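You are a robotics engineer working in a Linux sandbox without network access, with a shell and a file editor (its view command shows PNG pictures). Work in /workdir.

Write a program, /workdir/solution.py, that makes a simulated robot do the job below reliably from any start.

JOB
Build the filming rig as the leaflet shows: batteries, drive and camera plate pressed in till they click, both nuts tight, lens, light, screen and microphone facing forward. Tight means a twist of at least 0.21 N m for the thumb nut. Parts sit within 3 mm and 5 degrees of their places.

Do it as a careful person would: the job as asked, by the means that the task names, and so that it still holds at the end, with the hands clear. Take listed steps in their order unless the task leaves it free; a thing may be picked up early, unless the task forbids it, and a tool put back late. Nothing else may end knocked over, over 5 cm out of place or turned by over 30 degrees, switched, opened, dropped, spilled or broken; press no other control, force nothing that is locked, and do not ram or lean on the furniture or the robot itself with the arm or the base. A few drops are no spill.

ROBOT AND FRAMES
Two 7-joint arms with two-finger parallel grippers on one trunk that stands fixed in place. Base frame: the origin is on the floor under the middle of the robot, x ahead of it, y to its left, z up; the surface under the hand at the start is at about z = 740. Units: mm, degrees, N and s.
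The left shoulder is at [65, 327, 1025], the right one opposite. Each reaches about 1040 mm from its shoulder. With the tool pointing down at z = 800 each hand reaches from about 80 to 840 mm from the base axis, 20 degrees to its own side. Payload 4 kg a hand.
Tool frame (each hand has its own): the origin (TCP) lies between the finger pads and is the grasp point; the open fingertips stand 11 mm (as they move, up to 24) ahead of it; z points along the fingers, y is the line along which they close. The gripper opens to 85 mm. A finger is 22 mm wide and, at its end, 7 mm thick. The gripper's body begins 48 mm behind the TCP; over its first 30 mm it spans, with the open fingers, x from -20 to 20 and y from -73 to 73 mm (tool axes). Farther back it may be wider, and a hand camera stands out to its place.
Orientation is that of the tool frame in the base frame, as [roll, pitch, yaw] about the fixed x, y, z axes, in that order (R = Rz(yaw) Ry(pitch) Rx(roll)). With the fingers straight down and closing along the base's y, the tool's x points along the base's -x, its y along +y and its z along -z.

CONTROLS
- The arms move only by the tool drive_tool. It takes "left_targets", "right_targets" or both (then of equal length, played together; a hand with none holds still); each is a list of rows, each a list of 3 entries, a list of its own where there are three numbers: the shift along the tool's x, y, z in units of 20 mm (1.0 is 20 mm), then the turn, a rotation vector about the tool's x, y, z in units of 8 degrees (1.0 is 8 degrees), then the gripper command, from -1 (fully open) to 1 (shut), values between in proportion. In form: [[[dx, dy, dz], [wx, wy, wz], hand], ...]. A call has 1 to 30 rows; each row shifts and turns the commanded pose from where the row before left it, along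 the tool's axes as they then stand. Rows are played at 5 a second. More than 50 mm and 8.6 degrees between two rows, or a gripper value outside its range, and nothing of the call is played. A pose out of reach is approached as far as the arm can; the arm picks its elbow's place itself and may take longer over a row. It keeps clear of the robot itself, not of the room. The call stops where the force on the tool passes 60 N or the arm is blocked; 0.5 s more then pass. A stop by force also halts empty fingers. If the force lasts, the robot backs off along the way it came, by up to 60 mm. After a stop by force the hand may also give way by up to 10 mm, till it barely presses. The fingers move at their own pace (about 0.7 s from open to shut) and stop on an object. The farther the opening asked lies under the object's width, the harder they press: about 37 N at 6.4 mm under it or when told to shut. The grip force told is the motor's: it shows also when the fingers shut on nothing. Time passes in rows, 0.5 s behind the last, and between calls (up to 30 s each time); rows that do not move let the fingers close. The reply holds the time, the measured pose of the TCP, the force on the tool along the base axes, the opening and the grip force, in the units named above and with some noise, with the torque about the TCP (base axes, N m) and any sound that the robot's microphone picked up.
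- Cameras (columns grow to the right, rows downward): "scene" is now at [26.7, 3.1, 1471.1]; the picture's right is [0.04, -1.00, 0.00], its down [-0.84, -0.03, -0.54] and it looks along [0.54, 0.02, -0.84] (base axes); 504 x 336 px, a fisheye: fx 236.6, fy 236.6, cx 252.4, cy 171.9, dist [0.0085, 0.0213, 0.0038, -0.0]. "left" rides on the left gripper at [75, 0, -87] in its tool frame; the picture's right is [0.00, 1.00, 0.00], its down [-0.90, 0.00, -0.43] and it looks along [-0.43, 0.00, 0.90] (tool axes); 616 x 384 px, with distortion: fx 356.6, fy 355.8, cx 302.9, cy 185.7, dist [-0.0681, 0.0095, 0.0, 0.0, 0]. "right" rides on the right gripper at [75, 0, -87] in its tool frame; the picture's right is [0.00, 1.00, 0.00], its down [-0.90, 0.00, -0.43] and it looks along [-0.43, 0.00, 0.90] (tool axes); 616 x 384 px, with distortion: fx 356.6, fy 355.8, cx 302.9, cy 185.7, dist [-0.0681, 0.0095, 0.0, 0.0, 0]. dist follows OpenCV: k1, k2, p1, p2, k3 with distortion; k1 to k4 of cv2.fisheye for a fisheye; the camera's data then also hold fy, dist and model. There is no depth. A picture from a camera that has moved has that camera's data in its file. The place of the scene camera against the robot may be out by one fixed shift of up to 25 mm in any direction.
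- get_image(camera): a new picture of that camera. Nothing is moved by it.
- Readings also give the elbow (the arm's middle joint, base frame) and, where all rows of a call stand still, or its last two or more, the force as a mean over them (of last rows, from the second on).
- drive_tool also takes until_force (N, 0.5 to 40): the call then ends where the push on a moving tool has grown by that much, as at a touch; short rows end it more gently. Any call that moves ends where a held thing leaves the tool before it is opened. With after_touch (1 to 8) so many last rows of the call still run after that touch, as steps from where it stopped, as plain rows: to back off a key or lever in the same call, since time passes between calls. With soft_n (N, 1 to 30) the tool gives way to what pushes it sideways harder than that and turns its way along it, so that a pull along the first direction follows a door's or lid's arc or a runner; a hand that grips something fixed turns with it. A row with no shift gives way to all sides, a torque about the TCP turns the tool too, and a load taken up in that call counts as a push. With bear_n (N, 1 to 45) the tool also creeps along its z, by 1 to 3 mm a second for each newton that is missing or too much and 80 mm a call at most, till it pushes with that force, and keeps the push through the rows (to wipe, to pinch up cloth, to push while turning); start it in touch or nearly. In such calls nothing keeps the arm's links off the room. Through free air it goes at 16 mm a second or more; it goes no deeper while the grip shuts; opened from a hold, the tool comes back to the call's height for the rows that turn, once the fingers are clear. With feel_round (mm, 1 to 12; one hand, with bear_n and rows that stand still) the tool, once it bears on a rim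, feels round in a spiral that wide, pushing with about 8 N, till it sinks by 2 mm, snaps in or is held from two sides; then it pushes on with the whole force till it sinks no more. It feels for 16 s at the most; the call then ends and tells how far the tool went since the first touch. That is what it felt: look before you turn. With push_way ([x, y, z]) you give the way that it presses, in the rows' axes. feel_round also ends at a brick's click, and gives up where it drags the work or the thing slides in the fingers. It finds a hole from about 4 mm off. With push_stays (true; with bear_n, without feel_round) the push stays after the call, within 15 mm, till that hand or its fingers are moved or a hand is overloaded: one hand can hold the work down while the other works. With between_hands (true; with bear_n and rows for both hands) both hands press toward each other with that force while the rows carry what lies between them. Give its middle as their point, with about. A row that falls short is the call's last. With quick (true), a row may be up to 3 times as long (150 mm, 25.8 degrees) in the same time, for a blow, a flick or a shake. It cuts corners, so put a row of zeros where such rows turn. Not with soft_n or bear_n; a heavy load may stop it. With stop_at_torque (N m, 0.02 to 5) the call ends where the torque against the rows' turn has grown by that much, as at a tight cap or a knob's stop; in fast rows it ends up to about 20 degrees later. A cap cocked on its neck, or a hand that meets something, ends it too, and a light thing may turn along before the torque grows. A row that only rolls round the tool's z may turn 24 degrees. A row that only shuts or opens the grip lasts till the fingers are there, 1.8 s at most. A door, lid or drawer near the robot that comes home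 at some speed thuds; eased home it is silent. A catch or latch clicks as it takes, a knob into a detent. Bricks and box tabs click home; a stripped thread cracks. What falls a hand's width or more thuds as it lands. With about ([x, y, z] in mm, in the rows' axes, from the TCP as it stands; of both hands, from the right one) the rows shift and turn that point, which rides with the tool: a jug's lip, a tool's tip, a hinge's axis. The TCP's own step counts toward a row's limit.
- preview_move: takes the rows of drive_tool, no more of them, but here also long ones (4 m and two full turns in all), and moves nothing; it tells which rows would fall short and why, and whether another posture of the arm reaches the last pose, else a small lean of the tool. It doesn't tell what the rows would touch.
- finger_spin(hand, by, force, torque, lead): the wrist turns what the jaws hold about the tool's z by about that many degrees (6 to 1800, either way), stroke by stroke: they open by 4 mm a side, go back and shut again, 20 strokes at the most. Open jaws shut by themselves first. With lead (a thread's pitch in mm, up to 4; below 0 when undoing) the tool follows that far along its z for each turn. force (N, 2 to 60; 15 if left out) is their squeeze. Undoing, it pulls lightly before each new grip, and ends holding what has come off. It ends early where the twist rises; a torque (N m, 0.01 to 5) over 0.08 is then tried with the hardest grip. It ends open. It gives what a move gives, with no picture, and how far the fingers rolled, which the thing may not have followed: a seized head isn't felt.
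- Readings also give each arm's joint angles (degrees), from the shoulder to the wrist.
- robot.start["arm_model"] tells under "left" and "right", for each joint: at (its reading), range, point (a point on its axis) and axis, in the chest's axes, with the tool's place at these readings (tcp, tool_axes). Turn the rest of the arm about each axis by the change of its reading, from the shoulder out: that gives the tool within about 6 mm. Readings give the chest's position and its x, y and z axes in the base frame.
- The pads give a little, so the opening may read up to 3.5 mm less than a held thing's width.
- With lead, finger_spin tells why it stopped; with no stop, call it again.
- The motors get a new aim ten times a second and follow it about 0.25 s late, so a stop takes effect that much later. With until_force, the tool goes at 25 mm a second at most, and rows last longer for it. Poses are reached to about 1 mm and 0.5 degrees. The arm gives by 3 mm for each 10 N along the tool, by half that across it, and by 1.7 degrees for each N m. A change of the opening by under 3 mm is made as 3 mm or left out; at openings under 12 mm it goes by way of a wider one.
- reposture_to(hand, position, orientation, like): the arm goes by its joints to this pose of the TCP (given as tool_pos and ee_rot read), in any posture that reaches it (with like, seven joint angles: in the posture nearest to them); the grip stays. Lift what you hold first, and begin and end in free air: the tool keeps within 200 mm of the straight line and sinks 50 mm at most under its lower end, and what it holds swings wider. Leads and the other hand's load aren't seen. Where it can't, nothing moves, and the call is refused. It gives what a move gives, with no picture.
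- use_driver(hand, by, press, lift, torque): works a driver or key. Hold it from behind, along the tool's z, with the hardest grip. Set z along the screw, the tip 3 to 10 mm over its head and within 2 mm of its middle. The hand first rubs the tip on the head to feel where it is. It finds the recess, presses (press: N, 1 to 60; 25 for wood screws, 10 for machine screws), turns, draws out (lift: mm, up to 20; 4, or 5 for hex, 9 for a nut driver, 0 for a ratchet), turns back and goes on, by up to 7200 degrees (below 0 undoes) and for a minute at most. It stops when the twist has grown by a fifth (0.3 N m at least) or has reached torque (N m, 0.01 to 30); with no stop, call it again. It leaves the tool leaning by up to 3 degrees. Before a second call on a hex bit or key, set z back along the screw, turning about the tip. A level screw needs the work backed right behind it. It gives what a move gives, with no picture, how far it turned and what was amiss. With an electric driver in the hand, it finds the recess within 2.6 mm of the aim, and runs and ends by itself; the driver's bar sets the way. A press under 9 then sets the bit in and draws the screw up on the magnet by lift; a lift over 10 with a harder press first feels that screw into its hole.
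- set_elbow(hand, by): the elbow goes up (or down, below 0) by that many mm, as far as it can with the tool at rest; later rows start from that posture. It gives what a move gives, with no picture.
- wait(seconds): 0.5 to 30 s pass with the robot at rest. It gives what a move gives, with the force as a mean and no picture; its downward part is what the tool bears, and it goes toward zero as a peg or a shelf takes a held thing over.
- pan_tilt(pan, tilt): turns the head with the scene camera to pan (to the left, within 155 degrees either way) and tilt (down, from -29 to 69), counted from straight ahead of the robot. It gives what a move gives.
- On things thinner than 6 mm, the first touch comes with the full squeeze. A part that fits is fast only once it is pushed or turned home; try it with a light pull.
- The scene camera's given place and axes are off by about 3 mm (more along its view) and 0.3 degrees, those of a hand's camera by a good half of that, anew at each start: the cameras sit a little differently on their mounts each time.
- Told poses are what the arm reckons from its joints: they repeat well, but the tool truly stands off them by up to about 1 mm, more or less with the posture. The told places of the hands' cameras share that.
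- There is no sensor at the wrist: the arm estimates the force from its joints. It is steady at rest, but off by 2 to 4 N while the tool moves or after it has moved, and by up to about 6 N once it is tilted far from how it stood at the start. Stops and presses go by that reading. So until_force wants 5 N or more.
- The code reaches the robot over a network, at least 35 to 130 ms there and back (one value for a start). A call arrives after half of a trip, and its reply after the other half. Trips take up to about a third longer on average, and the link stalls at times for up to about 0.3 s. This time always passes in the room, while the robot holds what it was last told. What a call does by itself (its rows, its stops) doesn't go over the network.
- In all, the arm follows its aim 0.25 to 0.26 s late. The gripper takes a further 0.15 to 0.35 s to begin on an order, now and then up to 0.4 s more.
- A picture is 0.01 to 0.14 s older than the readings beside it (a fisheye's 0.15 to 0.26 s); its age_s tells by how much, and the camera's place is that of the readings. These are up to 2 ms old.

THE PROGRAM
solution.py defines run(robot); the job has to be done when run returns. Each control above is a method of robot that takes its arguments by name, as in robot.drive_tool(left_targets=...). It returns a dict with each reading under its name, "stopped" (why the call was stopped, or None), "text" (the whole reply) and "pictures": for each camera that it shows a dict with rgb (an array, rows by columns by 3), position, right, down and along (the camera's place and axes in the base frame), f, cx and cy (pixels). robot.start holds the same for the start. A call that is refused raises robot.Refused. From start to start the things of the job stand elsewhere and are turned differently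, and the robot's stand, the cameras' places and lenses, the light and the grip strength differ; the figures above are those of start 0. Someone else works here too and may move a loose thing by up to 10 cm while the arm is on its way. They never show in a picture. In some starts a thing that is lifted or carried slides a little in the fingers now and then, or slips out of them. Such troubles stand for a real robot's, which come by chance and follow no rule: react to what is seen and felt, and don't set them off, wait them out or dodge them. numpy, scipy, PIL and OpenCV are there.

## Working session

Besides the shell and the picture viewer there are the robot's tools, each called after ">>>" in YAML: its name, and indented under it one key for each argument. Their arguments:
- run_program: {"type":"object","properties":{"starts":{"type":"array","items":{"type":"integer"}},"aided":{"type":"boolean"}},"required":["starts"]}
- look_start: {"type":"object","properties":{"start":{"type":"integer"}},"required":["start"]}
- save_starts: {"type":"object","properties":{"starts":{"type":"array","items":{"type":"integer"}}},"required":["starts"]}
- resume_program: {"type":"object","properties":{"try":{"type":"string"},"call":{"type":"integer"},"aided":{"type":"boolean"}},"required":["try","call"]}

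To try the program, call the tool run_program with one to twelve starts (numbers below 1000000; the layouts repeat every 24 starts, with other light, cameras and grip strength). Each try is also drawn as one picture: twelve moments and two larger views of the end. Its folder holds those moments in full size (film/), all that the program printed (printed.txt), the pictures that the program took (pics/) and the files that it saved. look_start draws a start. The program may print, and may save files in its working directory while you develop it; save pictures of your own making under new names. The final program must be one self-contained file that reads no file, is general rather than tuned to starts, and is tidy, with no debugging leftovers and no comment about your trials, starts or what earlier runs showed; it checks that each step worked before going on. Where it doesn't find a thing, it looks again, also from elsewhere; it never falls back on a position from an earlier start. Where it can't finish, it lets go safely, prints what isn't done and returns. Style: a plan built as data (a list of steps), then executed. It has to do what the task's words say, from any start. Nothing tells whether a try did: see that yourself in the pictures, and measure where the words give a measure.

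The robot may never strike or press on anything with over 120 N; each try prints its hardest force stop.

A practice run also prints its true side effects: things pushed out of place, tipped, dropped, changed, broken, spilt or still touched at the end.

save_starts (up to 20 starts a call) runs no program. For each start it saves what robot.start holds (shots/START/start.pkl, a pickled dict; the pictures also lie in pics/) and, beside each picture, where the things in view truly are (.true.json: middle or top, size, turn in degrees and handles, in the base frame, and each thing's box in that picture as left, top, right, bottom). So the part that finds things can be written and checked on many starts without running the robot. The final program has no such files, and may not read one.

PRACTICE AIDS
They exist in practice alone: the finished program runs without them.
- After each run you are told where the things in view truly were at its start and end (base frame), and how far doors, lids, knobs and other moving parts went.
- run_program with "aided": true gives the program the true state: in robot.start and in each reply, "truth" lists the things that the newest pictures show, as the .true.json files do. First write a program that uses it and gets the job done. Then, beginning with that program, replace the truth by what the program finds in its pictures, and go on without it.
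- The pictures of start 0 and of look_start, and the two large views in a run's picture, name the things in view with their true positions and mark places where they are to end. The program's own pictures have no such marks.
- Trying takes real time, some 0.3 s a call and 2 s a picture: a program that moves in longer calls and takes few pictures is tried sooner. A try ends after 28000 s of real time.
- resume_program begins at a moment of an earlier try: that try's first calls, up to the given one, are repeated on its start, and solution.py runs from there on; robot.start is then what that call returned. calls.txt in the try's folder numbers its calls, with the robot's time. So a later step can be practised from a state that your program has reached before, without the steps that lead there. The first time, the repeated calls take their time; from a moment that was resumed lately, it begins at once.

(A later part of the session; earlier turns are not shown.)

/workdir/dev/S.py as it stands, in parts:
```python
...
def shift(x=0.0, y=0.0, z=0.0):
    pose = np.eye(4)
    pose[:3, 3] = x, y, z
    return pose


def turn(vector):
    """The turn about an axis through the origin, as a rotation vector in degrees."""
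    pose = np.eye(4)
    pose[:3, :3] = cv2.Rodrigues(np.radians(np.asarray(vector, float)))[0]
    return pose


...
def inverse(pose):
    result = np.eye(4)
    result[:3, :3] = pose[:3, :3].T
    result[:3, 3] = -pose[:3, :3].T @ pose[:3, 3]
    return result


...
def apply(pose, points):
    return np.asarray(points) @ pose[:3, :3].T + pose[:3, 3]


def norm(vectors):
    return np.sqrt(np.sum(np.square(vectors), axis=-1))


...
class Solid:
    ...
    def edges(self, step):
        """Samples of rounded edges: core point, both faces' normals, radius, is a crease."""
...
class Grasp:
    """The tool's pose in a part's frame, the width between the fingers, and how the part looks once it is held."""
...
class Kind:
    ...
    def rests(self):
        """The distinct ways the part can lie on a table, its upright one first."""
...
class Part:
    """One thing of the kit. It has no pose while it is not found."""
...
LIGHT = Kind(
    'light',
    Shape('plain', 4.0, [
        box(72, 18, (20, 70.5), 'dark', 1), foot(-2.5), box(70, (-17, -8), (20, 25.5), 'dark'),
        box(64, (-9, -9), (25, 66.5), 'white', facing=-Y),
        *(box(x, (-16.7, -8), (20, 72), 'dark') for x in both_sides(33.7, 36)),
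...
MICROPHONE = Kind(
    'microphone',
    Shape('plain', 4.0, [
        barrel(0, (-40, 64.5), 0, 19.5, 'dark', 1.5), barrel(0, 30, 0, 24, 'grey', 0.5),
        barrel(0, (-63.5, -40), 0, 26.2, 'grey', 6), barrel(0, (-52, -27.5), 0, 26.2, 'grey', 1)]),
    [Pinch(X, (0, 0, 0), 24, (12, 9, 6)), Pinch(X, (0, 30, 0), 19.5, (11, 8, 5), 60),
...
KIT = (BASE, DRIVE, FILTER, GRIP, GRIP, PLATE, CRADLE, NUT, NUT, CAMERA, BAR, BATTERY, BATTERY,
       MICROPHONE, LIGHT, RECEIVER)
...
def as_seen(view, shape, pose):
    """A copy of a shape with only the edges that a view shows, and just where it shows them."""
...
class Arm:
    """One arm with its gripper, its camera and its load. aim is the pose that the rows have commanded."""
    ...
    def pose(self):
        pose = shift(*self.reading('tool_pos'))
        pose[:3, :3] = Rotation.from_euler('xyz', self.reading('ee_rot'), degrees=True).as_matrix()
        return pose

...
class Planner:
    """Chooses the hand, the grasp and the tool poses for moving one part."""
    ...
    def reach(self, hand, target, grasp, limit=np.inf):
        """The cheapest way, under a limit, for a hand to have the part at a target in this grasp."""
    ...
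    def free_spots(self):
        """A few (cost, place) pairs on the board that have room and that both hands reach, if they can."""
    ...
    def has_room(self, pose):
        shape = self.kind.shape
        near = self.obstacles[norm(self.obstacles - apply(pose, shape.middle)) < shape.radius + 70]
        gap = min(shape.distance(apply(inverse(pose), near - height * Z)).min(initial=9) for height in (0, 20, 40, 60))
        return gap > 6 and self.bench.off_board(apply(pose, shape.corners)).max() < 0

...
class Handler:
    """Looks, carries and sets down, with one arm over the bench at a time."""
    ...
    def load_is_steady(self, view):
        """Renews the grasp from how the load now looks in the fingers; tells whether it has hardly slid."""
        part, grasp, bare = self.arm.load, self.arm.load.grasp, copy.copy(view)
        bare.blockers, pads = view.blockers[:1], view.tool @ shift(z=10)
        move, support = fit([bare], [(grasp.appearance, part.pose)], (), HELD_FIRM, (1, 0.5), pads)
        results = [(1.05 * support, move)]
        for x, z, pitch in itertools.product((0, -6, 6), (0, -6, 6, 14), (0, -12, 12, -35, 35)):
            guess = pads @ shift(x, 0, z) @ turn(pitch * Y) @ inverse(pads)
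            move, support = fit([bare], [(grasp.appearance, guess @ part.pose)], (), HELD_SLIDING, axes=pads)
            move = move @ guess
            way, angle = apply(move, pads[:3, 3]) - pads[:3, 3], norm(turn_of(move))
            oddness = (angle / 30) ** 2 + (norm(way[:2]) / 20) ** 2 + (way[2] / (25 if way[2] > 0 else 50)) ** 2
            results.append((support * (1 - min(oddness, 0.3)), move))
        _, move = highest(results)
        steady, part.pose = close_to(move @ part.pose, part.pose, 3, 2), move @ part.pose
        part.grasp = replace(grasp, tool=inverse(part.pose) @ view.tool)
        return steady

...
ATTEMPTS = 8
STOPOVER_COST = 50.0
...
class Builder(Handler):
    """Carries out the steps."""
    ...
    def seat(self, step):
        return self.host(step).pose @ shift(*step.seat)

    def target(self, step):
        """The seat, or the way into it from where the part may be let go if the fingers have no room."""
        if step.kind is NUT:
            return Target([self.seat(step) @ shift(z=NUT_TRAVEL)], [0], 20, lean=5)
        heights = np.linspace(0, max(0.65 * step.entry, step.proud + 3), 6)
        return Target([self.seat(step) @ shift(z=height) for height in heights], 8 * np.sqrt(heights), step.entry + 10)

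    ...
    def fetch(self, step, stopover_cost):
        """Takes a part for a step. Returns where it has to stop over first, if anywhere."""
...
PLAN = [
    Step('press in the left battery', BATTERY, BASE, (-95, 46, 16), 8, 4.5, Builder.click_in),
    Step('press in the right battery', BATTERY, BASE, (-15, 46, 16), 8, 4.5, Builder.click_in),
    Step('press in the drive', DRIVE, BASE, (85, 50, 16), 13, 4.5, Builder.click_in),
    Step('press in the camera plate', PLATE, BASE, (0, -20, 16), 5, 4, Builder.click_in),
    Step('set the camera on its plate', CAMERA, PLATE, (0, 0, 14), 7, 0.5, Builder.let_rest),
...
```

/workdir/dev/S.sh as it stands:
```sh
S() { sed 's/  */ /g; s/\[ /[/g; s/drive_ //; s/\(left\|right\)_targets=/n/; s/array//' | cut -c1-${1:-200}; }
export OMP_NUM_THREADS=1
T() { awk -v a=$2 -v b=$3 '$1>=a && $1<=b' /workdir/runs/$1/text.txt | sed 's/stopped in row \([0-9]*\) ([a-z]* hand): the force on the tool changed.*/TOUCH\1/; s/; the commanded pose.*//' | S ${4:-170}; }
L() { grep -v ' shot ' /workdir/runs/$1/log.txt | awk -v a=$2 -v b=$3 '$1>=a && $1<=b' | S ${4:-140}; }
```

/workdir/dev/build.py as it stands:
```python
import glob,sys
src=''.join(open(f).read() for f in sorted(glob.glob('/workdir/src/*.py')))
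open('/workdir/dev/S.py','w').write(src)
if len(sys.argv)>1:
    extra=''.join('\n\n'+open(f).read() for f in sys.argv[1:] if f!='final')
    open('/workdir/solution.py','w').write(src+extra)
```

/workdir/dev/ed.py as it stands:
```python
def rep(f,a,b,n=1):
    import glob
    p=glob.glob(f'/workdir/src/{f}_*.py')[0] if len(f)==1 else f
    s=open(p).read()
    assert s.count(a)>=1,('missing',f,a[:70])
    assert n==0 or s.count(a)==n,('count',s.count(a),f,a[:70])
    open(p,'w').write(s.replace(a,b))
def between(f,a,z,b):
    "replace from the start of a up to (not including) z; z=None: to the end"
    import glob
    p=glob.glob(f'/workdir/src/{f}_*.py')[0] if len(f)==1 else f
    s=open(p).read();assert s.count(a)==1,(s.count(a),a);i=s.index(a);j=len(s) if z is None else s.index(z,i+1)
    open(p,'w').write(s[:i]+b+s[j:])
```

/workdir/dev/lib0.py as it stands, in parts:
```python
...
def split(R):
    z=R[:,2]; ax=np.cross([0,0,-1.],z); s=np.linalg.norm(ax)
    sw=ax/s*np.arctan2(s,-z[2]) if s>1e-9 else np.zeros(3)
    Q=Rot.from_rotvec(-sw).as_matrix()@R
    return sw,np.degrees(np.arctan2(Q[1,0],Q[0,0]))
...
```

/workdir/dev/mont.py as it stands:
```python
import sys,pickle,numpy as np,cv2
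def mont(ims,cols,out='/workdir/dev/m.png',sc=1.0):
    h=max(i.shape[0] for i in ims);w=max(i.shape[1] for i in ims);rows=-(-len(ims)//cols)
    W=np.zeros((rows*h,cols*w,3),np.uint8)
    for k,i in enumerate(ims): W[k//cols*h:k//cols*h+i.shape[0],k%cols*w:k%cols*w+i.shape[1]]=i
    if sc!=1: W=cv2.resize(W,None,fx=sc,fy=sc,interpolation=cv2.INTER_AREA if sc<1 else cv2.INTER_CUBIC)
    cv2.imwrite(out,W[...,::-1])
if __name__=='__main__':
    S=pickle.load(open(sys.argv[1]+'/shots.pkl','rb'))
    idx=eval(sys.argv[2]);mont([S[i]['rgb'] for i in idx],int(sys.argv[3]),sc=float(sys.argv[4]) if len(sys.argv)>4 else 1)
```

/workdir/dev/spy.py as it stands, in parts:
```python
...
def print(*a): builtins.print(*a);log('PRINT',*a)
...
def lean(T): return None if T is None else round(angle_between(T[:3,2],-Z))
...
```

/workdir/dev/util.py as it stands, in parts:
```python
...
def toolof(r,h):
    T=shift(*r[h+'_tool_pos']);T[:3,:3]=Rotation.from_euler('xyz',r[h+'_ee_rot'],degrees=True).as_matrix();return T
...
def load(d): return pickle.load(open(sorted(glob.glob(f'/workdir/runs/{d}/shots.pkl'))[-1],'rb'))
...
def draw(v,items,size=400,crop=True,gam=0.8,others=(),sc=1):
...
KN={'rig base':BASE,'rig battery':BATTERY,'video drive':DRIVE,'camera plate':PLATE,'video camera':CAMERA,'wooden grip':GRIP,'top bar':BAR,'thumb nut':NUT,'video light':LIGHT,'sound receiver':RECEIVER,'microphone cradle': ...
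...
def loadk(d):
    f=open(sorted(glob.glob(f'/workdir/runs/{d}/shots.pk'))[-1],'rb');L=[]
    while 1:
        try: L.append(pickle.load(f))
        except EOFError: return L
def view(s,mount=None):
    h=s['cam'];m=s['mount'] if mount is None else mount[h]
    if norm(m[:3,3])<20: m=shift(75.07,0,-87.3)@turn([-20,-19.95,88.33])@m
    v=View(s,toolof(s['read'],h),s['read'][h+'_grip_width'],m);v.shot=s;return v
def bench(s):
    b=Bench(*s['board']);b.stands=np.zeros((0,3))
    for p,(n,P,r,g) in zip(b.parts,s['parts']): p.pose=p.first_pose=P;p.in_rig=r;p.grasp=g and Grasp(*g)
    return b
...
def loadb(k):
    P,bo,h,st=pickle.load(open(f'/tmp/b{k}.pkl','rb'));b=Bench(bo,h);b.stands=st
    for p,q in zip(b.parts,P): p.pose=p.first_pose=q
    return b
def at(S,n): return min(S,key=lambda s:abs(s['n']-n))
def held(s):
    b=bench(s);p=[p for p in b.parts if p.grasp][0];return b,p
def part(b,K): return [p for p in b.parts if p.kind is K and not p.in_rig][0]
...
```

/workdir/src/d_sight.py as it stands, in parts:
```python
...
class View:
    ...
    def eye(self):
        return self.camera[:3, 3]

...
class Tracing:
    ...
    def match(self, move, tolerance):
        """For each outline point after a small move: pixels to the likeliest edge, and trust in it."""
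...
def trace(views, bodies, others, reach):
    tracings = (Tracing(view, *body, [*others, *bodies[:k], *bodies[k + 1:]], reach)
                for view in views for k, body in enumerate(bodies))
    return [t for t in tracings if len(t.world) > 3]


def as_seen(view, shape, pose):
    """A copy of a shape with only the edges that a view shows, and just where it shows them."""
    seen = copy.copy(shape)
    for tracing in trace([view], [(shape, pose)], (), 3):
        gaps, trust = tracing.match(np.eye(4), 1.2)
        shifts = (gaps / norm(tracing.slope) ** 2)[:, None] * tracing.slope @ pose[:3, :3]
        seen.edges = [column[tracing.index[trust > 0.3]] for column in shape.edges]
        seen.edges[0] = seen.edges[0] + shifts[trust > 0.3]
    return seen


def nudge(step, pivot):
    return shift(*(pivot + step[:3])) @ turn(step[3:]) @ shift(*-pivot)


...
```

```bash
cd /workdir/dev && source S.sh; n=$(grep 'STEP' ../runs/013_start51/log.txt | tail -1 | cut -d' ' -f1);  L 013_start51 $n $((n+40)) | grep -v ' rig \|board\|seek base' | head -12; T 013_start51 $((n+22)) $((n+34)) 150; echo; grep -h 'start_thread' ../runs/013_start{49,57,59}/text.txt | awk '{print}' | sed 's/screw_down>start_thread//; s/w 2.*Tz/Tz/; s/\[[-0-9 ]*\] *[0-9]*$//' | S 120 | head -50
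```

```text
398 811s fit screw_down>inspect thumb nut 0.62 [-0.2 -0.1 1. ] [-0.1 -0.1 -0. ] err [-0.3 -0.7 1.9] yaw 0.0 tilt 0.1/0
398 811s fit screw_down>inspect thumb nut 0.63 [-0.1 0.2 0.2] [-0.1 -0. -0. ] err [-0.2 -0.5 2.3] yaw 0.0 tilt 0.2/0
398 811s STEP tighten the right thumb nut
398 811s plan thumb nut 1 inf None None 0.3s
398 811s plan thumb nut 64 33.1 left (29, 0.0, 0, 0, 9, 45) 0.9s
406 847s judge thumb nut 0.54 [517.4 279.2 754.5] 0 err [-0.6 0.2 -0.5] yaw 0.0 tilt 0.0/0
412 856s PRINT tighten the right thumb nut: there is no way to set the thumb nut down
420 868.6 survey>swing_to l repost [463.3 360.1 1094.9] [180. -25.1 0. ] F [0.3 2.2 1.3] w 27.9 [-6 -4 0 107 -3 52 8] 5
421 869.4 survey>look>look l n1 [463.3 360.3 1095. ] [180. -25.1 0. ] F [0.3 2.1 1.2] w 27.9 [-6 -4 0 107 -3 52 8] 1
423 872.3 survey>swing_to l repost [462.8 179.9 1094.9] [179.8 -24.7 0. ] F [-0.3 2. -0.5] w 27.9 [9 1 -18 101 14 56 -34] 3
424 873.1 survey>look>look l n1 [462.8 179.8 1094.8] [179.8 -24.7 0. ] F [-0.2 1.9 -0.5] w 27.9 [9 1 -18 101 14 56 -34] 1
426 875.6 survey>swing_to l repost [463.3 -0. 1094.5] [179.9 -25. 0.1] F [0.6 1.7 0.9] w 27.9 [49 16 0 83 21 65 -56] 3
427 876.4 survey>look>look l n1 [463.3 0.4 1094.9] [179.8 -25. 0.1] F [0.7 1.7 1. ] w 27.9 [49 16 0 83 21 65 -56] 1
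429 879.7 survey>swing_to l repost [723.9 6. 1094.8] [179.9 -25. 0.2] F [-1.3 1. 0.2] w 27.9 [31 49 0 26 13 82 -30] 3
430 880.4 survey>look>look l n1 [723.7 6. 1094.8] [179.9 -25. 0.2] F [-1.2 0.9 0.2] w 27.9 [31 49 0 26 13 82 -30] 1
432 882.3 survey>swing_to l repost [733. 180.7 1094.9] [179.9 -25.1 0.2] F [-0.2 0. -0.5] w 27.9 [15 36 0 52 7 67 -16] 2

467 804.4 r n30 [472.9 13.4 902.2] [180. -0.5 -174.9] F [-0.5 -0.3 -0.7] Tz -0.13 
468 811.0 r n30 stop_at_torque=0.32 [473.5 13. 901.6] [-179.8 -0.3 -44. ] F [-1.9 0.4 0.9] Tz 0.05 
469 813.3 r n9 stop_at_torque=0.32 [472.9 13.1 901.4] [-179.7 -0.4 -115.1] F [0.7 4.4 3.2] Tz 0.03 
470 814.7 r n4 [472.9 13.1 901.4] [-179.7 -0.5 -114.8] F [2.1 4.9 -7. ] Tz -0.02 
471 815.4 r n1 [472.9 13.1 901.4] [-179.7 -0.4 -114.7] F [0.5 3.3 -1.6] Tz -0.03 
526 1049.8 r n22 [473.6 -207.1 899.1] [179.8 0.2 161.4] F [-2.1 0.3 -2. ] Tz -0.49 
527 1056.5 r n30 stop_at_torque=0.32 [471.7 -205.2 898. ] [179.9 0.4 -66.7] F [-3.1 3.2 1. ] Tz -0.05 
528 1058.9 r n9 stop_at_torque=0.32 [473.4 -205.6 898. ] [179.7 0.5 -138.1] F [-1. -0.9 -0.9] Tz -0.04 
529 1060.2 r n4 [473. -205.5 898.1] [179.7 0.5 -138. ] F [1.3 0. -16.2] Tz -0.08 
530 1061.0 r n1 [473. -205.6 898. ] [179.6 0.5 -138. ] F [-3.6 -0.8 -7.7] Tz -0.03 
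376 668.9 r n6 [542.7 -211.8 904. ] [-179.9 -1.2 158.3] F [0. 0.2 -0.1] Tz -0.08 
377 675.9 r n30 stop_at_torque=0.32 [539.1 -207.5 904. ] [179.6 -1.3 -70.3] F [-2.6 3.3 4.7] Tz -0.1 
378 678.6 r n9 stop_at_torque=0.32 [542.6 -208.6 903.9] [179.7 -1.4 -141.1] F [-2.4 1.7 4. ] Tz -0.04 
379 680.0 r n4 [541.8 -208. 908.5] [179.8 -1.4 -140.7] F [-0.1 0.3 -0.9] Tz -0.15 
540 971.9 r n14 [540.1 -210.1 902.7] [-179.9 -0.4 159.5] F [-1. 2.2 -0.2] Tz -0.24 
541 981.7 r n30 stop_at_torque=0.32 [539.2 -208.8 902. ] [180. -0.2 -69.8] F [-1.6 0.1 1.5] Tz -0.15 
542 984.9 r n9 stop_at_torque=0.32 [540.4 -209.1 901.6] [179.8 -0.5 -140.4] F [-0.4 0.7 -1.6] Tz -0.11 
543 986.3 r n4 [540.3 -208.7 902.5] [179.8 -0.7 -140.4] F [-0.9 0.9 -14.2] Tz -0.16 
544 987.1 r n1 [540.6 -209.2 901.6] [179.7 -0.5 -140.4] F [-2.1 -0.7 -9.5] Tz -0.09 
597 1223.2 r n30 [582.9 6.1 903.4] [179.8 0.2 161.5] F [0. 1.5 -0.8] Tz -0.41 
598 1224.2 r n2 [582. 6. 903.1] [179.9 0.4 176.8] F [0.9 2.1 -0.7] Tz -0.55 
599 1233.5 r n30 stop_at_torque=0.32 [583.5 5.3 902.5] [179.9 0.4 -51.5] F [2. 0.3 -0.1] Tz -0.01 
600 1235.9 r n9 stop_at_torque=0.32 [582.6 5.4 902.1] [179.7 0.3 -122.6] F [0.6 -0.7 0.6] Tz -0.16 
601 1237.3 r n4 [582.6 5.5 902.2] [179.7 0.2 -122.3] F [3.6 2.3 -7.9] Tz -0.19 
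602 1238.1 r n1 [582.6 5.5 902.2] [179.7 0.2 -122.3] F [1.4 0. -2.9] Tz -0.17 
495 838.5 r n30 [517. -268.9 902.5] [179.9 0.6 135.4] F [1.2 0.8 0.3] Tz -0.23 
496 839.6 r n2 [517.4 -269. 902.4] [179.8 0.7 151.5] F [2.2 1.6 -0.5] Tz -0.11 
497 841.4 r n30 stop_at_torque=0.32 [517.1 -269.2 902.4] [179.8 0.7 126.9] F [2. 0.1 0.4] Tz 0.08 [-25 40 -54 95 36 63 8
498 842.7 r n3 [517.1 -269.3 902.4] [179.7 0.7 127. ] F [2.5 0.8 -11.2] Tz 0.11 
499 843.5 r n1 [517.1 -269.3 902.4] [179.7 0.7 127. ] F [-0.1 0.1 -2.9] Tz 0.13 
548 1081.6 r n12 [528. -49. 902.4] [179.9 0. 177.2] F [-0.6 0.7 -1.3] Tz -0.09 
549 1089.0 r n30 stop_at_torque=0.32 [527.9 -49. 901.8] [180. -0.1 -51.4] F [-0.2 0. 2. ] Tz 0.14 
550 1091.4 r n9 stop_at_torque=0.32 [527.9 -49. 901.5] [-180. -0.1 -122.5] F [1.3 -0.1 -1.8] Tz 0.02 
551 1092.8 r n4 [527.9 -49. 901.6] [-180. -0.1 -122.5] F [2.7 0.6 -14.4] Tz -0.02 
552 1093.6 r n1 [527.8 -49. 901.6] [-180. -0.1 -122.5] F [0.5 -0.2 -9.3] Tz -0.02 
```

```bash
cd /workdir/dev && source S.sh
cat > slips.py <<'E'
from util import *
import re,os
for d in sorted(glob.glob('/workdir/runs/'+sys.argv[1])):
    if not os.path.exists(d+'/text.txt'): continue
    L=open(d+'/text.txt').read().split('\n');S=None
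    for i,l in enumerate(L):
        if 'left the tool' in l:
            S=S or loadk(os.path.basename(d));n=int(l.split()[0])
            g=[x for x in L[:i] if re.search(r'take [lr] .*until_force=20',x)]
            g=l if 'until_force=20' in l else g[-1];P=lambda x:np.array(re.search(r'\[(.*?)\]',x)[1].split(),float)
            s0=at(S,int(g.split()[0])-1);t0=min(s0['truth'],key=lambda t:norm(P(g)-t['centre']))
            aft=[t for s in S if n<s['n']<n+48 for t in s['truth'] or [] if t['name']==t0['name']]
            bef=[t for s in S if s['n']<n for t in s['truth'] or [] if t['name']==t0['name'] and norm(np.array(t['centre'])-t0['centre'])>25]
            aft=[t for t in aft if all(norm(np.array(t['centre'])-u['centre'])>3 for u in bef)] or aft
            t1=min(aft,key=lambda t:norm(P(l)[:2]-t['centre'][:2])) if aft else None
            print(d[-11:],n,t0['name'],l.split()[2][-14:],'dt',round(float(l.split()[1])-float(g.split()[1]),1),'rise',round(P(l)[2]-P(g)[2]),'at',P(l)[:2].round(),'->',t1 and ((t1['centre'][:2]-P(l)[:2]).round().tolist(),t1['centre'][2],t1['tilt']))
E
python3 slips.py '01[0-3]*'
```

```text
011_start50 80 rig battery take dt 0.0 rise 0 at [ 757. -163.] -> ([3.0, 1.0], 761.0, 0)
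011_start50 516 thumb nut _over>swing_to dt 5.5 rise 186 at [521.  12.] -> ([4.0, 5.0], 755.0, 0)
011_start57 198 camera plate _over>swing_to dt 36.9 rise 283 at [493. -47.] -> ([-740.0, -231.0], 19.0, 0)
012_start59 100 rig battery clear>set_down dt 31.9 rise 11 at [404. 124.] -> None
012_start70 79 rig battery fly_over>climb dt 1.3 rise 99 at [604.  46.] -> ([7.0, 2.0], 761.0, 0)
013_start49 324 top bar fly_over>climb dt 0.5 rise 2 at [ 350. -357.] -> ([1.0, 1.0], 756.0, 17)
013_start49 609 video light _over>swing_to dt 113.8 rise 160 at [466. 140.] -> ([-7.0, 68.0], 784.0, 90)
013_start57 471 thumb nut >park>swing_to dt 226.8 rise 372 at [ 474. -523.] -> ([154.0, -141.0], 747.0, 0)
013_start57 678 sound receiver fly_over>climb dt 2.0 rise 216 at [710. -69.] -> ([51.0, -7.0], 766.0, 90)
013_start57 935 microphone fly_over>climb dt 1.4 rise 110 at [ 593. -390.] -> ([2.0, -0.0], 768.0, 13)
013_start59 117 rig battery fly_over>climb dt 0.8 rise 6 at [676.  39.] -> ([-1.0, 0.0], 761.0, 0)
013_start59 247 camera plate fly_over>climb dt 1.5 rise 119 at [489. 103.] -> ([1.0, 2.0], 758.0, 0)
013_start61 117 rig battery nsert>fly_over dt 2.9 rise 167 at [535.  32.] -> ([70.0, -5.0], 761.0, 180)
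013_start61 118 rig battery recover dt 3.3 rise 167 at [535.  32.] -> ([70.0, -5.0], 761.0, 180)
013_start61 293 rig battery fly_over>climb dt 1.5 rise 142 at [624.   4.] -> ([2.0, -0.0], 761.0, 180)
```

```bash
cd /workdir/dev && source S.sh
cat > mkheld.py <<'E'
from util import *
import os
C=[]
for d in sorted(glob.glob('/workdir/runs/'+sys.argv[1])):
    if not os.path.exists(d+'/shots.pk'): continue
    S=loadk(os.path.basename(d));s0=None;k=0
    for i,s in enumerate(S):
        G=[p for p in s['parts'] if p[3]]
        if not G:
            s0=s if 'take' in s['where'] else None;k=0;g0=None;continue
        if s0 is None or s['cam']!=s0['cam'] or not('approach' in s['where'] or 'set_down' in s['where'] or 'insert' in s['where']): continue
        g0=g0 or G[0][3];K=[K for K in KIT if K.name==G[0][0]][0]
        T0,T=toolof(s0['read'],s['cam']),toolof(s['read'],s['cam'])
        tr=lambda s,T:min([t for t in s['truth'] if KN.get(t['name']) is K] or [None],key=lambda t:t and norm(T[:3,3]-t['centre']))
        t0,t=tr(s0,T0),tr(s,T)
        if not(t0 and t): continue
        sl=apply(inverse(T),np.array(t['centre'],float))-apply(inverse(T0),np.array(t0['centre'],float))
        if norm(sl)>40: continue
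        k+=1
        if (norm(sl)>2.8 and k<7) or (k==2 and len(C)%2==0 and np.random.rand()<.5):
            f=lambda s:{a:b for a,b in s.items() if a not in('truth','parts')}
            C.append((d[-11:],K.name,f(s0),f(s),g0,sl,t['tilt']))
pickle.dump(C,open('/tmp/held.pkl','wb'));print(len(C),sum(norm(c[5])>2.8 for c in C))
E
python3 mkheld.py '01[13]*'
cat > theld.py <<'E'
from util import *
import S as M
C=pickle.load(open('/tmp/held.pkl','rb'));E=[];t0=time.time()
for d,kn,s0,s,g0,sl,tilt in C:
    K=[K for K in KIT if K.name==kn][0];v0,v=view(s0),view(s)
    H=Handler.__new__(Handler);H.arm=Arm.__new__(Arm);p=Part(K);H.arm.load=p
    p.grasp=Grasp(*g0,0,as_seen(v0,K.shape,v0.tool@inverse(g0[0])));p.pose=P=v.tool@inverse(g0[0])
    r=H.load_is_steady(v);m=apply(inverse(v.tool)@p.pose,K.shape.middle)-apply(inverse(v.tool)@P,K.shape.middle)
    e=norm(m-sl);et=abs(K.tilt(p.pose)-min(tilt,180-tilt)) if K is not MICROPHONE else 0;E.append((e,et))
    if e>2.3 or et>2.5: print(d,s['n'],kn,'true',sl.round(1),'est',m.round(1),'tilt',tilt,round(K.tilt(p.pose),1))
E=np.array(E);print(E.mean(0),(E>[2.3,2.5]).sum(0),round((time.time()-t0)/len(C),2))
E
python3 theld.py
```

```text
47 41
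011_start70 385 thumb nut true [0.7 1.9 2. ] est [-0.2 -0.   0.1] tilt 3 0.2
013_start49 576 light true [ 1.1 -0.2  4.8] est [ 2.6 -0.6 -3.5] tilt 1 2.4
013_start49 579 light true [1.2 0.2 5.3] est [1.  0.1 1. ] tilt 2 2.2
013_start49 595 light true [1.1 0.3 5. ] est [1.  0.  0.9] tilt 3 1.9
013_start49 598 light true [0.5 0.7 4.8] est [0.8 0.1 1. ] tilt 3 2.5
013_start59 418 wooden grip true [0.4 0.2 2.8] est [-1.2  0.   4.9] tilt 1 0.2
013_start70 192 camera plate true [0.4 2.6 1.2] est [ 0.1 -0.1 -0.1] tilt 0 0.1
[1.61 0.57] [7 1] 0.48
```

```bash
cd /workdir/dev && source S.sh; python3 - <<'E'
from ed import *
between('d','def as_seen','def nudge','''def as_seen(view, shape, pose):
    """A copy of a shape with its edges just where a view shows them, less those that it fails to show."""
    seen, kept = copy.copy(shape), np.ones(len(shape.edges[0]), bool)
    points = shape.edges[0].copy()
    for tracing in trace([view], [(shape, pose)], (), 3):
        gaps, trust = tracing.match(np.eye(4), 1.2)
        points[tracing.index] += (gaps / norm(tracing.slope) ** 2)[:, None] * tracing.slope @ pose[:3, :3]
        kept[tracing.index] = trust > 0.3
    seen.edges = [column[kept] for column in (points, *shape.edges[1:])]
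    return seen


''')
rep('h',"(way[2] / (25 if way[2] > 0 else 50)) ** 2","(way[2] / (8 if way[2] > 0 else 50)) ** 2")
E
grep -n "def nudge" ../src/d_sight.py; python3 build.py spy.py; python3 theld.py
cat > t.py <<'E'
from util import *
S=loadk('013_start49')
ims=[]
for n in (658,661,665,668):
    s=at(S,n);v=view(s);p=part(bench(at(S,n+7 if n in(658,665) else n+4)),LIGHT)
    ims.append(draw(v,[p.body],crop=False))
print([t for t in s['truth'] if t['name']=='video light'])
mont(ims,2,'m.png')
E
python3 t.py
```

```text
159:def nudge(step, pivot):
011_start49 140 drive true [-1.   1.6  2.7] est [ 0.3 -0.   0.8] tilt 1 0.3
011_start70 385 thumb nut true [0.7 1.9 2. ] est [-0.2 -0.   0.1] tilt 3 0.2
013_start49 518 thumb nut true [ 1.   0.9 -4.2] est [-0.8 -0.  -1.9] tilt 0 0.6
013_start49 520 thumb nut true [ 1.   0.9 -4.1] est [-0.8 -0.  -1.9] tilt 0 0.6
013_start49 523 thumb nut true [ 0.2  0.4 -4.3] est [-0.8  0.  -1.9] tilt 0 0.5
013_start49 576 light true [ 1.1 -0.2  4.8] est [ 1.1 -0.1  0.7] tilt 1 1.3
013_start49 579 light true [1.2 0.2 5.3] est [1.  0.1 1. ] tilt 2 2.2
013_start49 595 light true [1.1 0.3 5. ] est [1.  0.  0.9] tilt 3 1.9
013_start59 418 wooden grip true [0.4 0.2 2.8] est [-1.3  0.   4.9] tilt 1 0.3
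013_start70 192 camera plate true [0.4 2.6 1.2] est [ 0.1 -0.1 -0.1] tilt 0 0.1
[1.55 0.56] [10  1] 0.54
[{'name': 'video light', 'centre': [459.0, 208.0, 784.0], 'size': [72.0, 26.0, 72.0], 'yaw': 179.0, 'tilt': 90, 'foot_top_z': [748.0, 820.0]}]
```

View /workdir/dev/m.png

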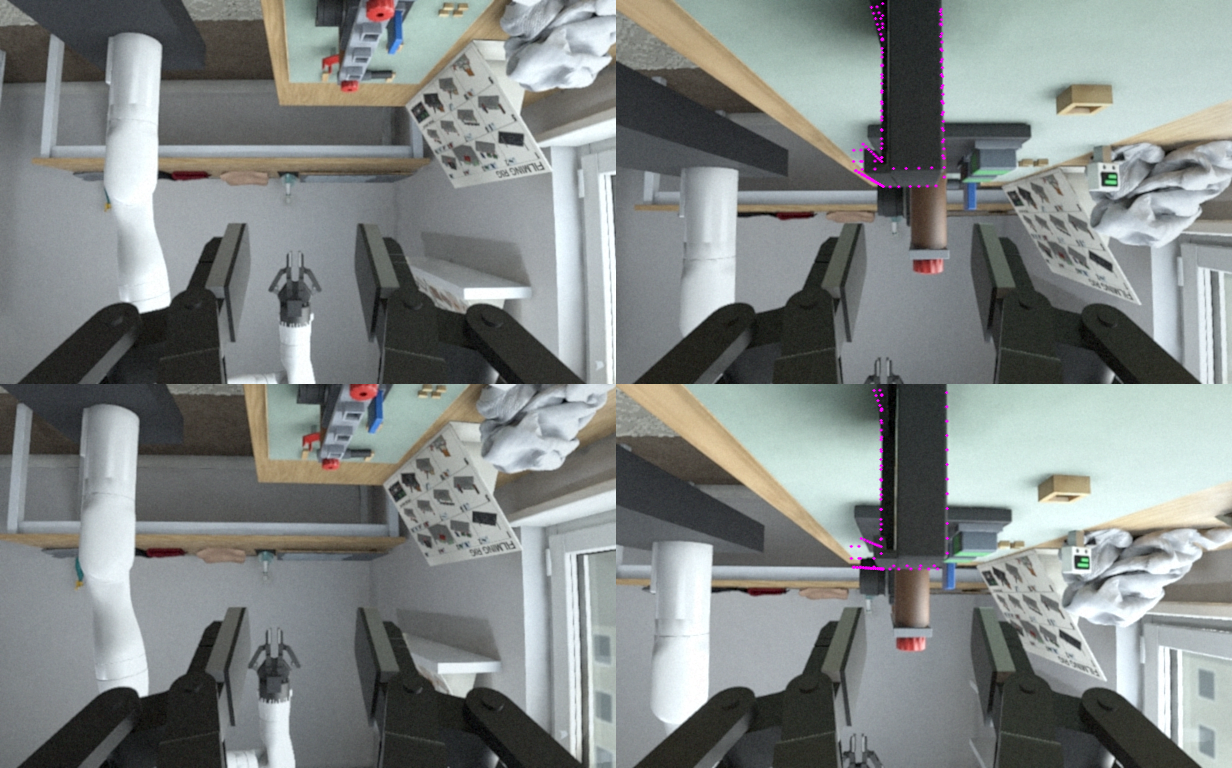

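```bash
cd /workdir/dev && source S.sh; python3 - <<'E'
from ed import *
rep('h',"(norm(way[:2]) / 20) ** 2 + (way[2] / (8 if way[2] > 0 else 50)) ** 2","(norm(way[:2]) / 20) ** 2 + (way[2] / (18 if way[2] > 0 else 50)) ** 2")
E
python3 build.py spy.py; python3 theld.py | tail -8; ls /tmp/b*.pkl
cat > flip.py <<'E'
from util import *
rng=np.random.default_rng(int(sys.argv[1]));only=sys.argv[2:] 
files=sorted(glob.glob('/tmp/b*.pkl'));done=set()
for i,st in enumerate(PLAN):
    K=st.kind
    if K in done or only and not any(o in K.name for o in only): continue
    done.add(K)
    for rest in K.rests[1:]:
        b=loadb(files[rng.integers(len(files))][6:-4]);B=Builder.__new__(Builder);B.bench=b;got=[];B.take=got.append
        for s2 in PLAN[:i]: q=part(b,s2.kind);q.pose=B.seat(s2);q.in_rig=True
        p=part(b,K)
        for q in b.parts:
            if q.kind is K and q is not p: q.pose=None
        pl=Planner(b,p);spots=pl.free_spots()
        for _ in range(50):
            ly=turn(rng.uniform(0,360)*Z)@rest@shift(*-K.shape.middle);p.pose=shift(*(spots[rng.integers(len(spots))][1]-apply(ly,K.shape.corners)[:,2].min()*Z))@ly
            if pl.has_room(p.pose): break
        out=[];t0=time.time()
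        for k in range(5):
            try: so=B.fetch(st,STOPOVER_COST*(1+3*k))
            except Setback as e: out.append('FAIL '+str(e)[-20:]);break
            t=got[-1];r=Planner(b,p).reach(t.hand,so or B.target(st),t.grasp);p.pose=r.tool@inverse(t.grasp.tool)
            out.append(f"w{t.grasp.width:.0f} {lean(t.pick.tool)}>{lean(r.tool)} c{t.cost:.0f} t{K.tilt(p.pose):.0f}")
            if not so: break
        else: out=out[-1:]+['LOOP']
        print(K.name,rest[2,:3].round(1),'|',' | '.join(out),f'{time.time()-t0:.0f}s',flush=True)
E
timeout 560 python3 flip.py 0 | S
```

```text
011_start49 140 drive true [-1.   1.6  2.7] est [ 0.3 -0.   0.8] tilt 1 0.3
011_start70 385 thumb nut true [0.7 1.9 2. ] est [-0.2 -0.   0.1] tilt 3 0.2
013_start49 576 light true [ 1.1 -0.2  4.8] est [ 2.6 -0.6 -3.5] tilt 1 2.4
013_start49 579 light true [1.2 0.2 5.3] est [1.  0.1 1. ] tilt 2 2.2
013_start49 595 light true [1.1 0.3 5. ] est [1.  0.  0.9] tilt 3 1.9
013_start59 418 wooden grip true [0.4 0.2 2.8] est [-1.3  0.   4.9] tilt 1 0.3
013_start70 192 camera plate true [0.4 2.6 1.2] est [ 0.1 -0.1 -0.1] tilt 0 0.1
[1.52 0.57] [7 1] 0.43
/tmp/b24.pkl
/tmp/b26.pkl
/tmp/b31.pkl
/tmp/b34.pkl
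/tmp/b49.pkl
/tmp/b50.pkl
/tmp/b52.pkl
/tmp/b57.pkl
/tmp/b62.pkl
/tmp/b70.pkl
Still running in the background as job /tmp/bash_jobs.1000/eb33cd8644df (pid 5159).
```

```bash
cat /tmp/bash_jobs.1000/eb33cd8644df/stdout | tail -n +19; cat /tmp/bash_jobs.1000/eb33cd8644df/stderr | tail -5
```

```text
battery [0. 0. -1.] | w36 0>0 c1258 t180 | LOOP 191s
battery [0. -1. 0.] | w56 45>45 c232 t0 | w36 15>15 c41 t0 67s
battery [1. 0. 0.] | w36 30>60 c177 t0 67s
drive [0. 1. 0.] | w50 30>60 c306 t0 | w12 0>0 c12 t0 27s
drive [1. 0. 0.] | w12 30>60 c143 t0 26s
camera plate [-0. 0.3 -0.9] | w50 11>60 c538 t90 | w50 45>45 c243 t0 26s
camera plate [0. 1. 0.] | w50 0>0 c285 t90 | w50 60>30 c207 t0 78s
```

```bash
cd /workdir/dev && source S.sh; cat ../src/a_*.py | sed -n 1,101p; sed -n 60,181p ../src/b_*.py; timeout 200 python3 -m cProfile -s cumtime flip.py 0 drive | grep -v '^$' | sed -n 1,26p | S 110
```

```text
"""Builds the filming rig of the leaflet with two arms and their hand cameras.

Every part is modelled as a few boxes and cylinders. The models are fitted to the
pictures to find the parts, to plan grasps that touch nothing else, and to check each
step. Poses are 4 x 4 matrices; units are mm, degrees, N and N m.
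"""
import copy
import itertools
import re
from dataclasses import dataclass, replace
from functools import cached_property, lru_cache
from typing import Callable

import cv2
import numpy as np
from scipy import ndimage
from scipy.spatial import ConvexHull
from scipy.spatial.transform import Rotation


class Setback(Exception):
    """A move or a step did not go as planned."""


# ---------------------------------------------------------------------------- geometry

X, Y, Z = np.eye(3)


def shift(x=0.0, y=0.0, z=0.0):
    pose = np.eye(4)
    pose[:3, 3] = x, y, z
    return pose


def turn(vector):
    """The turn about an axis through the origin, as a rotation vector in degrees."""
    pose = np.eye(4)
    pose[:3, :3] = cv2.Rodrigues(np.radians(np.asarray(vector, float)))[0]
    return pose


def turn_of(pose):
    return Rotation.from_matrix(pose[:3, :3]).as_rotvec(degrees=True)


def pointing_down(yaw, lean=0.0):
    """The tool's orientation with its camera toward yaw and its fingers leaning that way."""
    return turn(yaw * Z) @ turn(-lean * Y) @ turn(180 * X)


def placed(position, orientation):
    pose = orientation.copy()
    pose[:3, 3] = position
    return pose


def inverse(pose):
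    result = np.eye(4)
    result[:3, :3] = pose[:3, :3].T
    result[:3, 3] = -pose[:3, :3].T @ pose[:3, 3]
    return result


def close_to(a, b, distance, angle):
    return norm(a[:3, 3] - b[:3, 3]) < distance and norm(turn_of(inverse(a) @ b)) < angle


def apply(pose, points):
    return np.asarray(points) @ pose[:3, :3].T + pose[:3, 3]


def norm(vectors):
    return np.sqrt(np.sum(np.square(vectors), axis=-1))


def unit(vectors):
    return vectors / np.maximum(norm(vectors), 1e-9)[..., None]


def angle_between(a, b):
    return np.degrees(np.arctan2(norm(np.cross(a, b)), np.dot(a, b)))


def swing(a, b):
    """The rotation vector of the shortest turn that takes direction a to b."""
    return unit(np.cross(a, b)) * angle_between(a, b)


def heading(vector):
    return np.degrees(np.arctan2(vector[1], vector[0]))


def wrap(angle):
    return (angle + 180.0) % 360.0 - 180.0


def spaced(half, step, least=1):
    """Evenly spread offsets within plus and minus half."""
    count = max(least, round(2 * half / step))
    return (np.arange(count) + 0.5) * 2 * half / count - half
        for a, b, i in itertools.product(spaced(radius, step), spaced(radius, step), (-1, 1)):
            if np.hypot(a, b) < radius:
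                yield self.middle + i * length * along + a * u + b * v, i * along


def span(*extents):
    """Middle and half size from three extents, each a (low, high) pair or a centred width."""
    low, high = np.array([e if isinstance(e, tuple) else (-e / 2, e / 2) for e in extents], float).T
    return (low + high) / 2, (high - low) / 2


def around(middle, width):
    return middle - width / 2, middle + width / 2


def box(x, y, z, colour, rounding=0.0, facing=None):
    return Solid(*span(x, y, z), colour, rounding, None, facing)


def post(x, y, z, diameter, colour, rounding=0.0, facing=None):
    return Solid(*span(around(x, diameter), around(y, diameter), z), colour, rounding, 2, facing)


def barrel(x, y, z, diameter, colour, rounding=0.0):
    return Solid(*span(around(x, diameter), y, around(z, diameter)), colour, rounding, 1)


class Shape:
    """A union of solids, sampled for drawing, colour tests and collision tests."""

    def __init__(self, tint, step, solids):
        self.tint = tint
        self.solids = [s for s in solids if s.facing is None]
        marks = [s for s in solids if s.facing is not None]
        self.normals, self.widths = map(np.array, zip(*(s.slabs() for s in self.solids)))
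        self.offsets = np.einsum('ksd,kd->ks', self.normals, [s.middle for s in self.solids])
        self.low = np.min([s.middle - s.half for s in self.solids], axis=0)
        self.high = np.max([s.middle + s.half for s in self.solids], axis=0)
        self.middle, self.radius = (self.low + self.high) / 2, norm(self.high - self.low) / 2
        self._sample_edges(marks, step)
        self._sample_skin(marks, 1.5 * step)

    def _sample_edges(self, marks, step):
        rows = [(*e, k) for k, s in enumerate(self.solids) for e in s.edges(step)]
        core, u, v, radius, crease, owner = map(np.array, zip(*rows))
        corner = core + radius[:, None] * (u + v) * np.where(crease, 1.0, 0.71)[:, None]
        self.corners = core + radius[:, None] * (u + v) * 0.71
        self.hulls = [self.corners[owner == k] if s.axis is not None
                      else s.middle + s.half * list(itertools.product((-1, 1), repeat=3)) for k, s in enumerate(self.solids)]
        free = np.minimum(self.distance(corner + 0.3 * (u - v), owner),
                          self.distance(corner - 0.3 * (u - v), owner)) > 0
        rows = [(*row, np.cross(row[1], row[2])) for row, keep in zip(rows, free) if keep]
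        for mark in marks:
            for point, a, b, _, _ in mark.edges(0.7 * step):
                if max(a @ mark.facing, b @ mark.facing) > 0.5:
                    rows.append((point, mark.facing, mark.facing, 0.0, True, -1, np.cross(a, b)))
        self.edges = [np.array(column) for column in zip(*rows)]

    def _sample_skin(self, marks, step):
        rows = [(*p, s.colour, k) for k, s in enumerate(self.solids) for p in s.skin(step)]
        points, normals, colours, owner = map(np.array, zip(*rows))
        colours = colours.astype('U8')
        for mark in marks:
            inside = np.all(np.abs(points - mark.middle) < mark.half + 0.1, axis=1)
            colours[inside & (normals @ mark.facing > 0.5)] = mark.colour
        keep = self.distance(points + 0.3 * normals, owner) > 0
        self.skin, self.skin_normals, self.skin_colours = points[keep], normals[keep], colours[keep]
        self.points = np.vstack([self.skin, self.corners])

    def _heights(self, points):
        return (points @ self.normals.reshape(-1, 3).T).reshape(len(points), *self.offsets.shape) - self.offsets

    def distance(self, points, ignore=None):
        """Roughly how far the points lie outside the shape; negative inside."""
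        gaps = (np.abs(self._heights(points)) - self.widths).max(axis=2)
        if ignore is not None:
            gaps[np.arange(len(points)), ignore] = 1.0
        return gaps.min(axis=1)

    def hides(self, points, eye, ignore=None):
        """Which points have one of the solids between them and the eye."""
        start = self._heights(points)
        slope = self._heights(eye[None]) - start + 1e-9
        middle, half = -start / slope, (self.widths - 0.2) / np.abs(slope)
        hit = np.maximum((middle - half).max(axis=2), 0) < np.minimum((middle + half).min(axis=2), 1)
        if ignore is not None:
            hit &= np.arange(len(self.solids)) != ignore[:, None]
        return hit.any(axis=1)

    def outline(self, eye):
        """The edge points seen from the eye: place, direction, outward normal, is silhouette, index."""
        core, u, v, radius, crease, owner, along = self.edges
        a, b = np.sum((eye - core) * u, axis=1), np.sum((eye - core) * v, axis=1)
        rim = (a > radius) != (b > radius)
        seen = rim | (crease & (a > radius))
        reach = np.maximum(np.hypot(a, b), radius + 1e-6)
        tangent = np.arctan2(b, a) + np.where(a > radius, 1, -1) * np.arccos(radius / reach)
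        angle = np.where(rim, tangent, np.pi / 4)[:, None]
        outward = np.cos(angle) * u + np.sin(angle) * v
        points = core + radius[:, None] * outward
        seen[seen] = ~self.hides(points[seen], eye, owner[seen])
        return points[seen], along[seen], outward[seen], rim[seen], np.flatnonzero(seen)


def fingertip(opening):
    """How far the fingertips stand ahead of the TCP; they swing on 57 mm links."""
    return np.sqrt(57.15 ** 2 - (opening / 2 - 5.5) ** 2) - 32.6


@lru_cache(maxsize=None)
def hand_shape(opening, fingers_only=False):
    tip, inner = fingertip(opening), opening / 2
    solids = []
    for width, near, far, low, high in ((22, 0, 7, 38, 0), (18, 7, 13, 36, 5), (27, 2, 21, 44, 34), (30, 2, 31, 62, 41)):
        for side in (-1, 1):
            across = tuple(sorted((side * (inner + near), side * (inner + far))))
            solids.append(box(width, across, (tip - low, tip - high), 'dark'))
    solids.append(box(40, 2 * max(64, inner + 32), (-95, -48), 'dark'))
    if not fingers_only:
        solids += [post(0, 0, (-330, -78), 92, 'dark'), box((-66, 94), 36, (-118, -74), 'dark'),
                   box((0, 76), 96, (-175, -125), 'white')]
    return Shape('plain', 40.0, solids)
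drive [0. 1. 0.] | w50 30>60 c288 t0 | w12 0>0 c11 t0 25s
drive [1. 0. 0.] | w12 0>0 c183 t90 | w12 60>30 c124 t0 48s
 15861683 function calls (15842257 primitive calls) in 74.265 seconds
 Ordered by: cumulative time
 ncalls tottime percall cumtime percall filename:lineno(function)
 406/1 0.006 0.000 74.294 74.294 {built-in method builtins.exec}
 1 0.001 0.001 74.294 74.294 flip.py:1(<module>)
 4 0.000 0.000 73.076 18.269 S.py:1553(fetch)
 242 0.138 0.001 72.367 0.299 S.py:1226(transfer)
 2 0.014 0.007 70.841 35.420 S.py:1264(stopover)
 20216 0.348 0.000 65.186 0.003 S.py:1208(reach)
 31698 2.390 0.000 55.631 0.002 S.py:1184(crowding)
 84865 4.961 0.000 50.442 0.001 S.py:233(distance)
100126/97886 0.083 0.000 49.527 0.001 {built-in method builtins.min}
 82400 0.735 0.000 48.623 0.001 S.py:1193(<genexpr>)
 765967 42.076 0.000 42.076 0.000 {method 'reduce' of 'numpy.ufunc' objects}
 108940 0.069 0.000 35.402 0.000 {method 'max' of 'numpy.nd' objects}
 108941 0.036 0.000 35.332 0.000 _methods.py:41(_amax)
 106292 0.486 0.000 8.313 0.000 S.py:995(strain)
 84865 6.643 0.000 6.723 0.000 S.py:230(_heights)
 106292 1.581 0.000 6.492 0.000 S.py:982(posture)
 8664 0.022 0.000 4.101 0.000 S.py:1222(fits_hand)
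 310716 0.130 0.000 3.966 0.000 {method 'min' of 'numpy.nd' objects}
9160/9072 0.011 0.000 3.960 0.000 {built-in method builtins.all}
 25992 0.031 0.000 3.946 0.000 S.py:1224(<genexpr>)
 310717 0.079 0.000 3.836 0.000 _methods.py:45(_amin)
```

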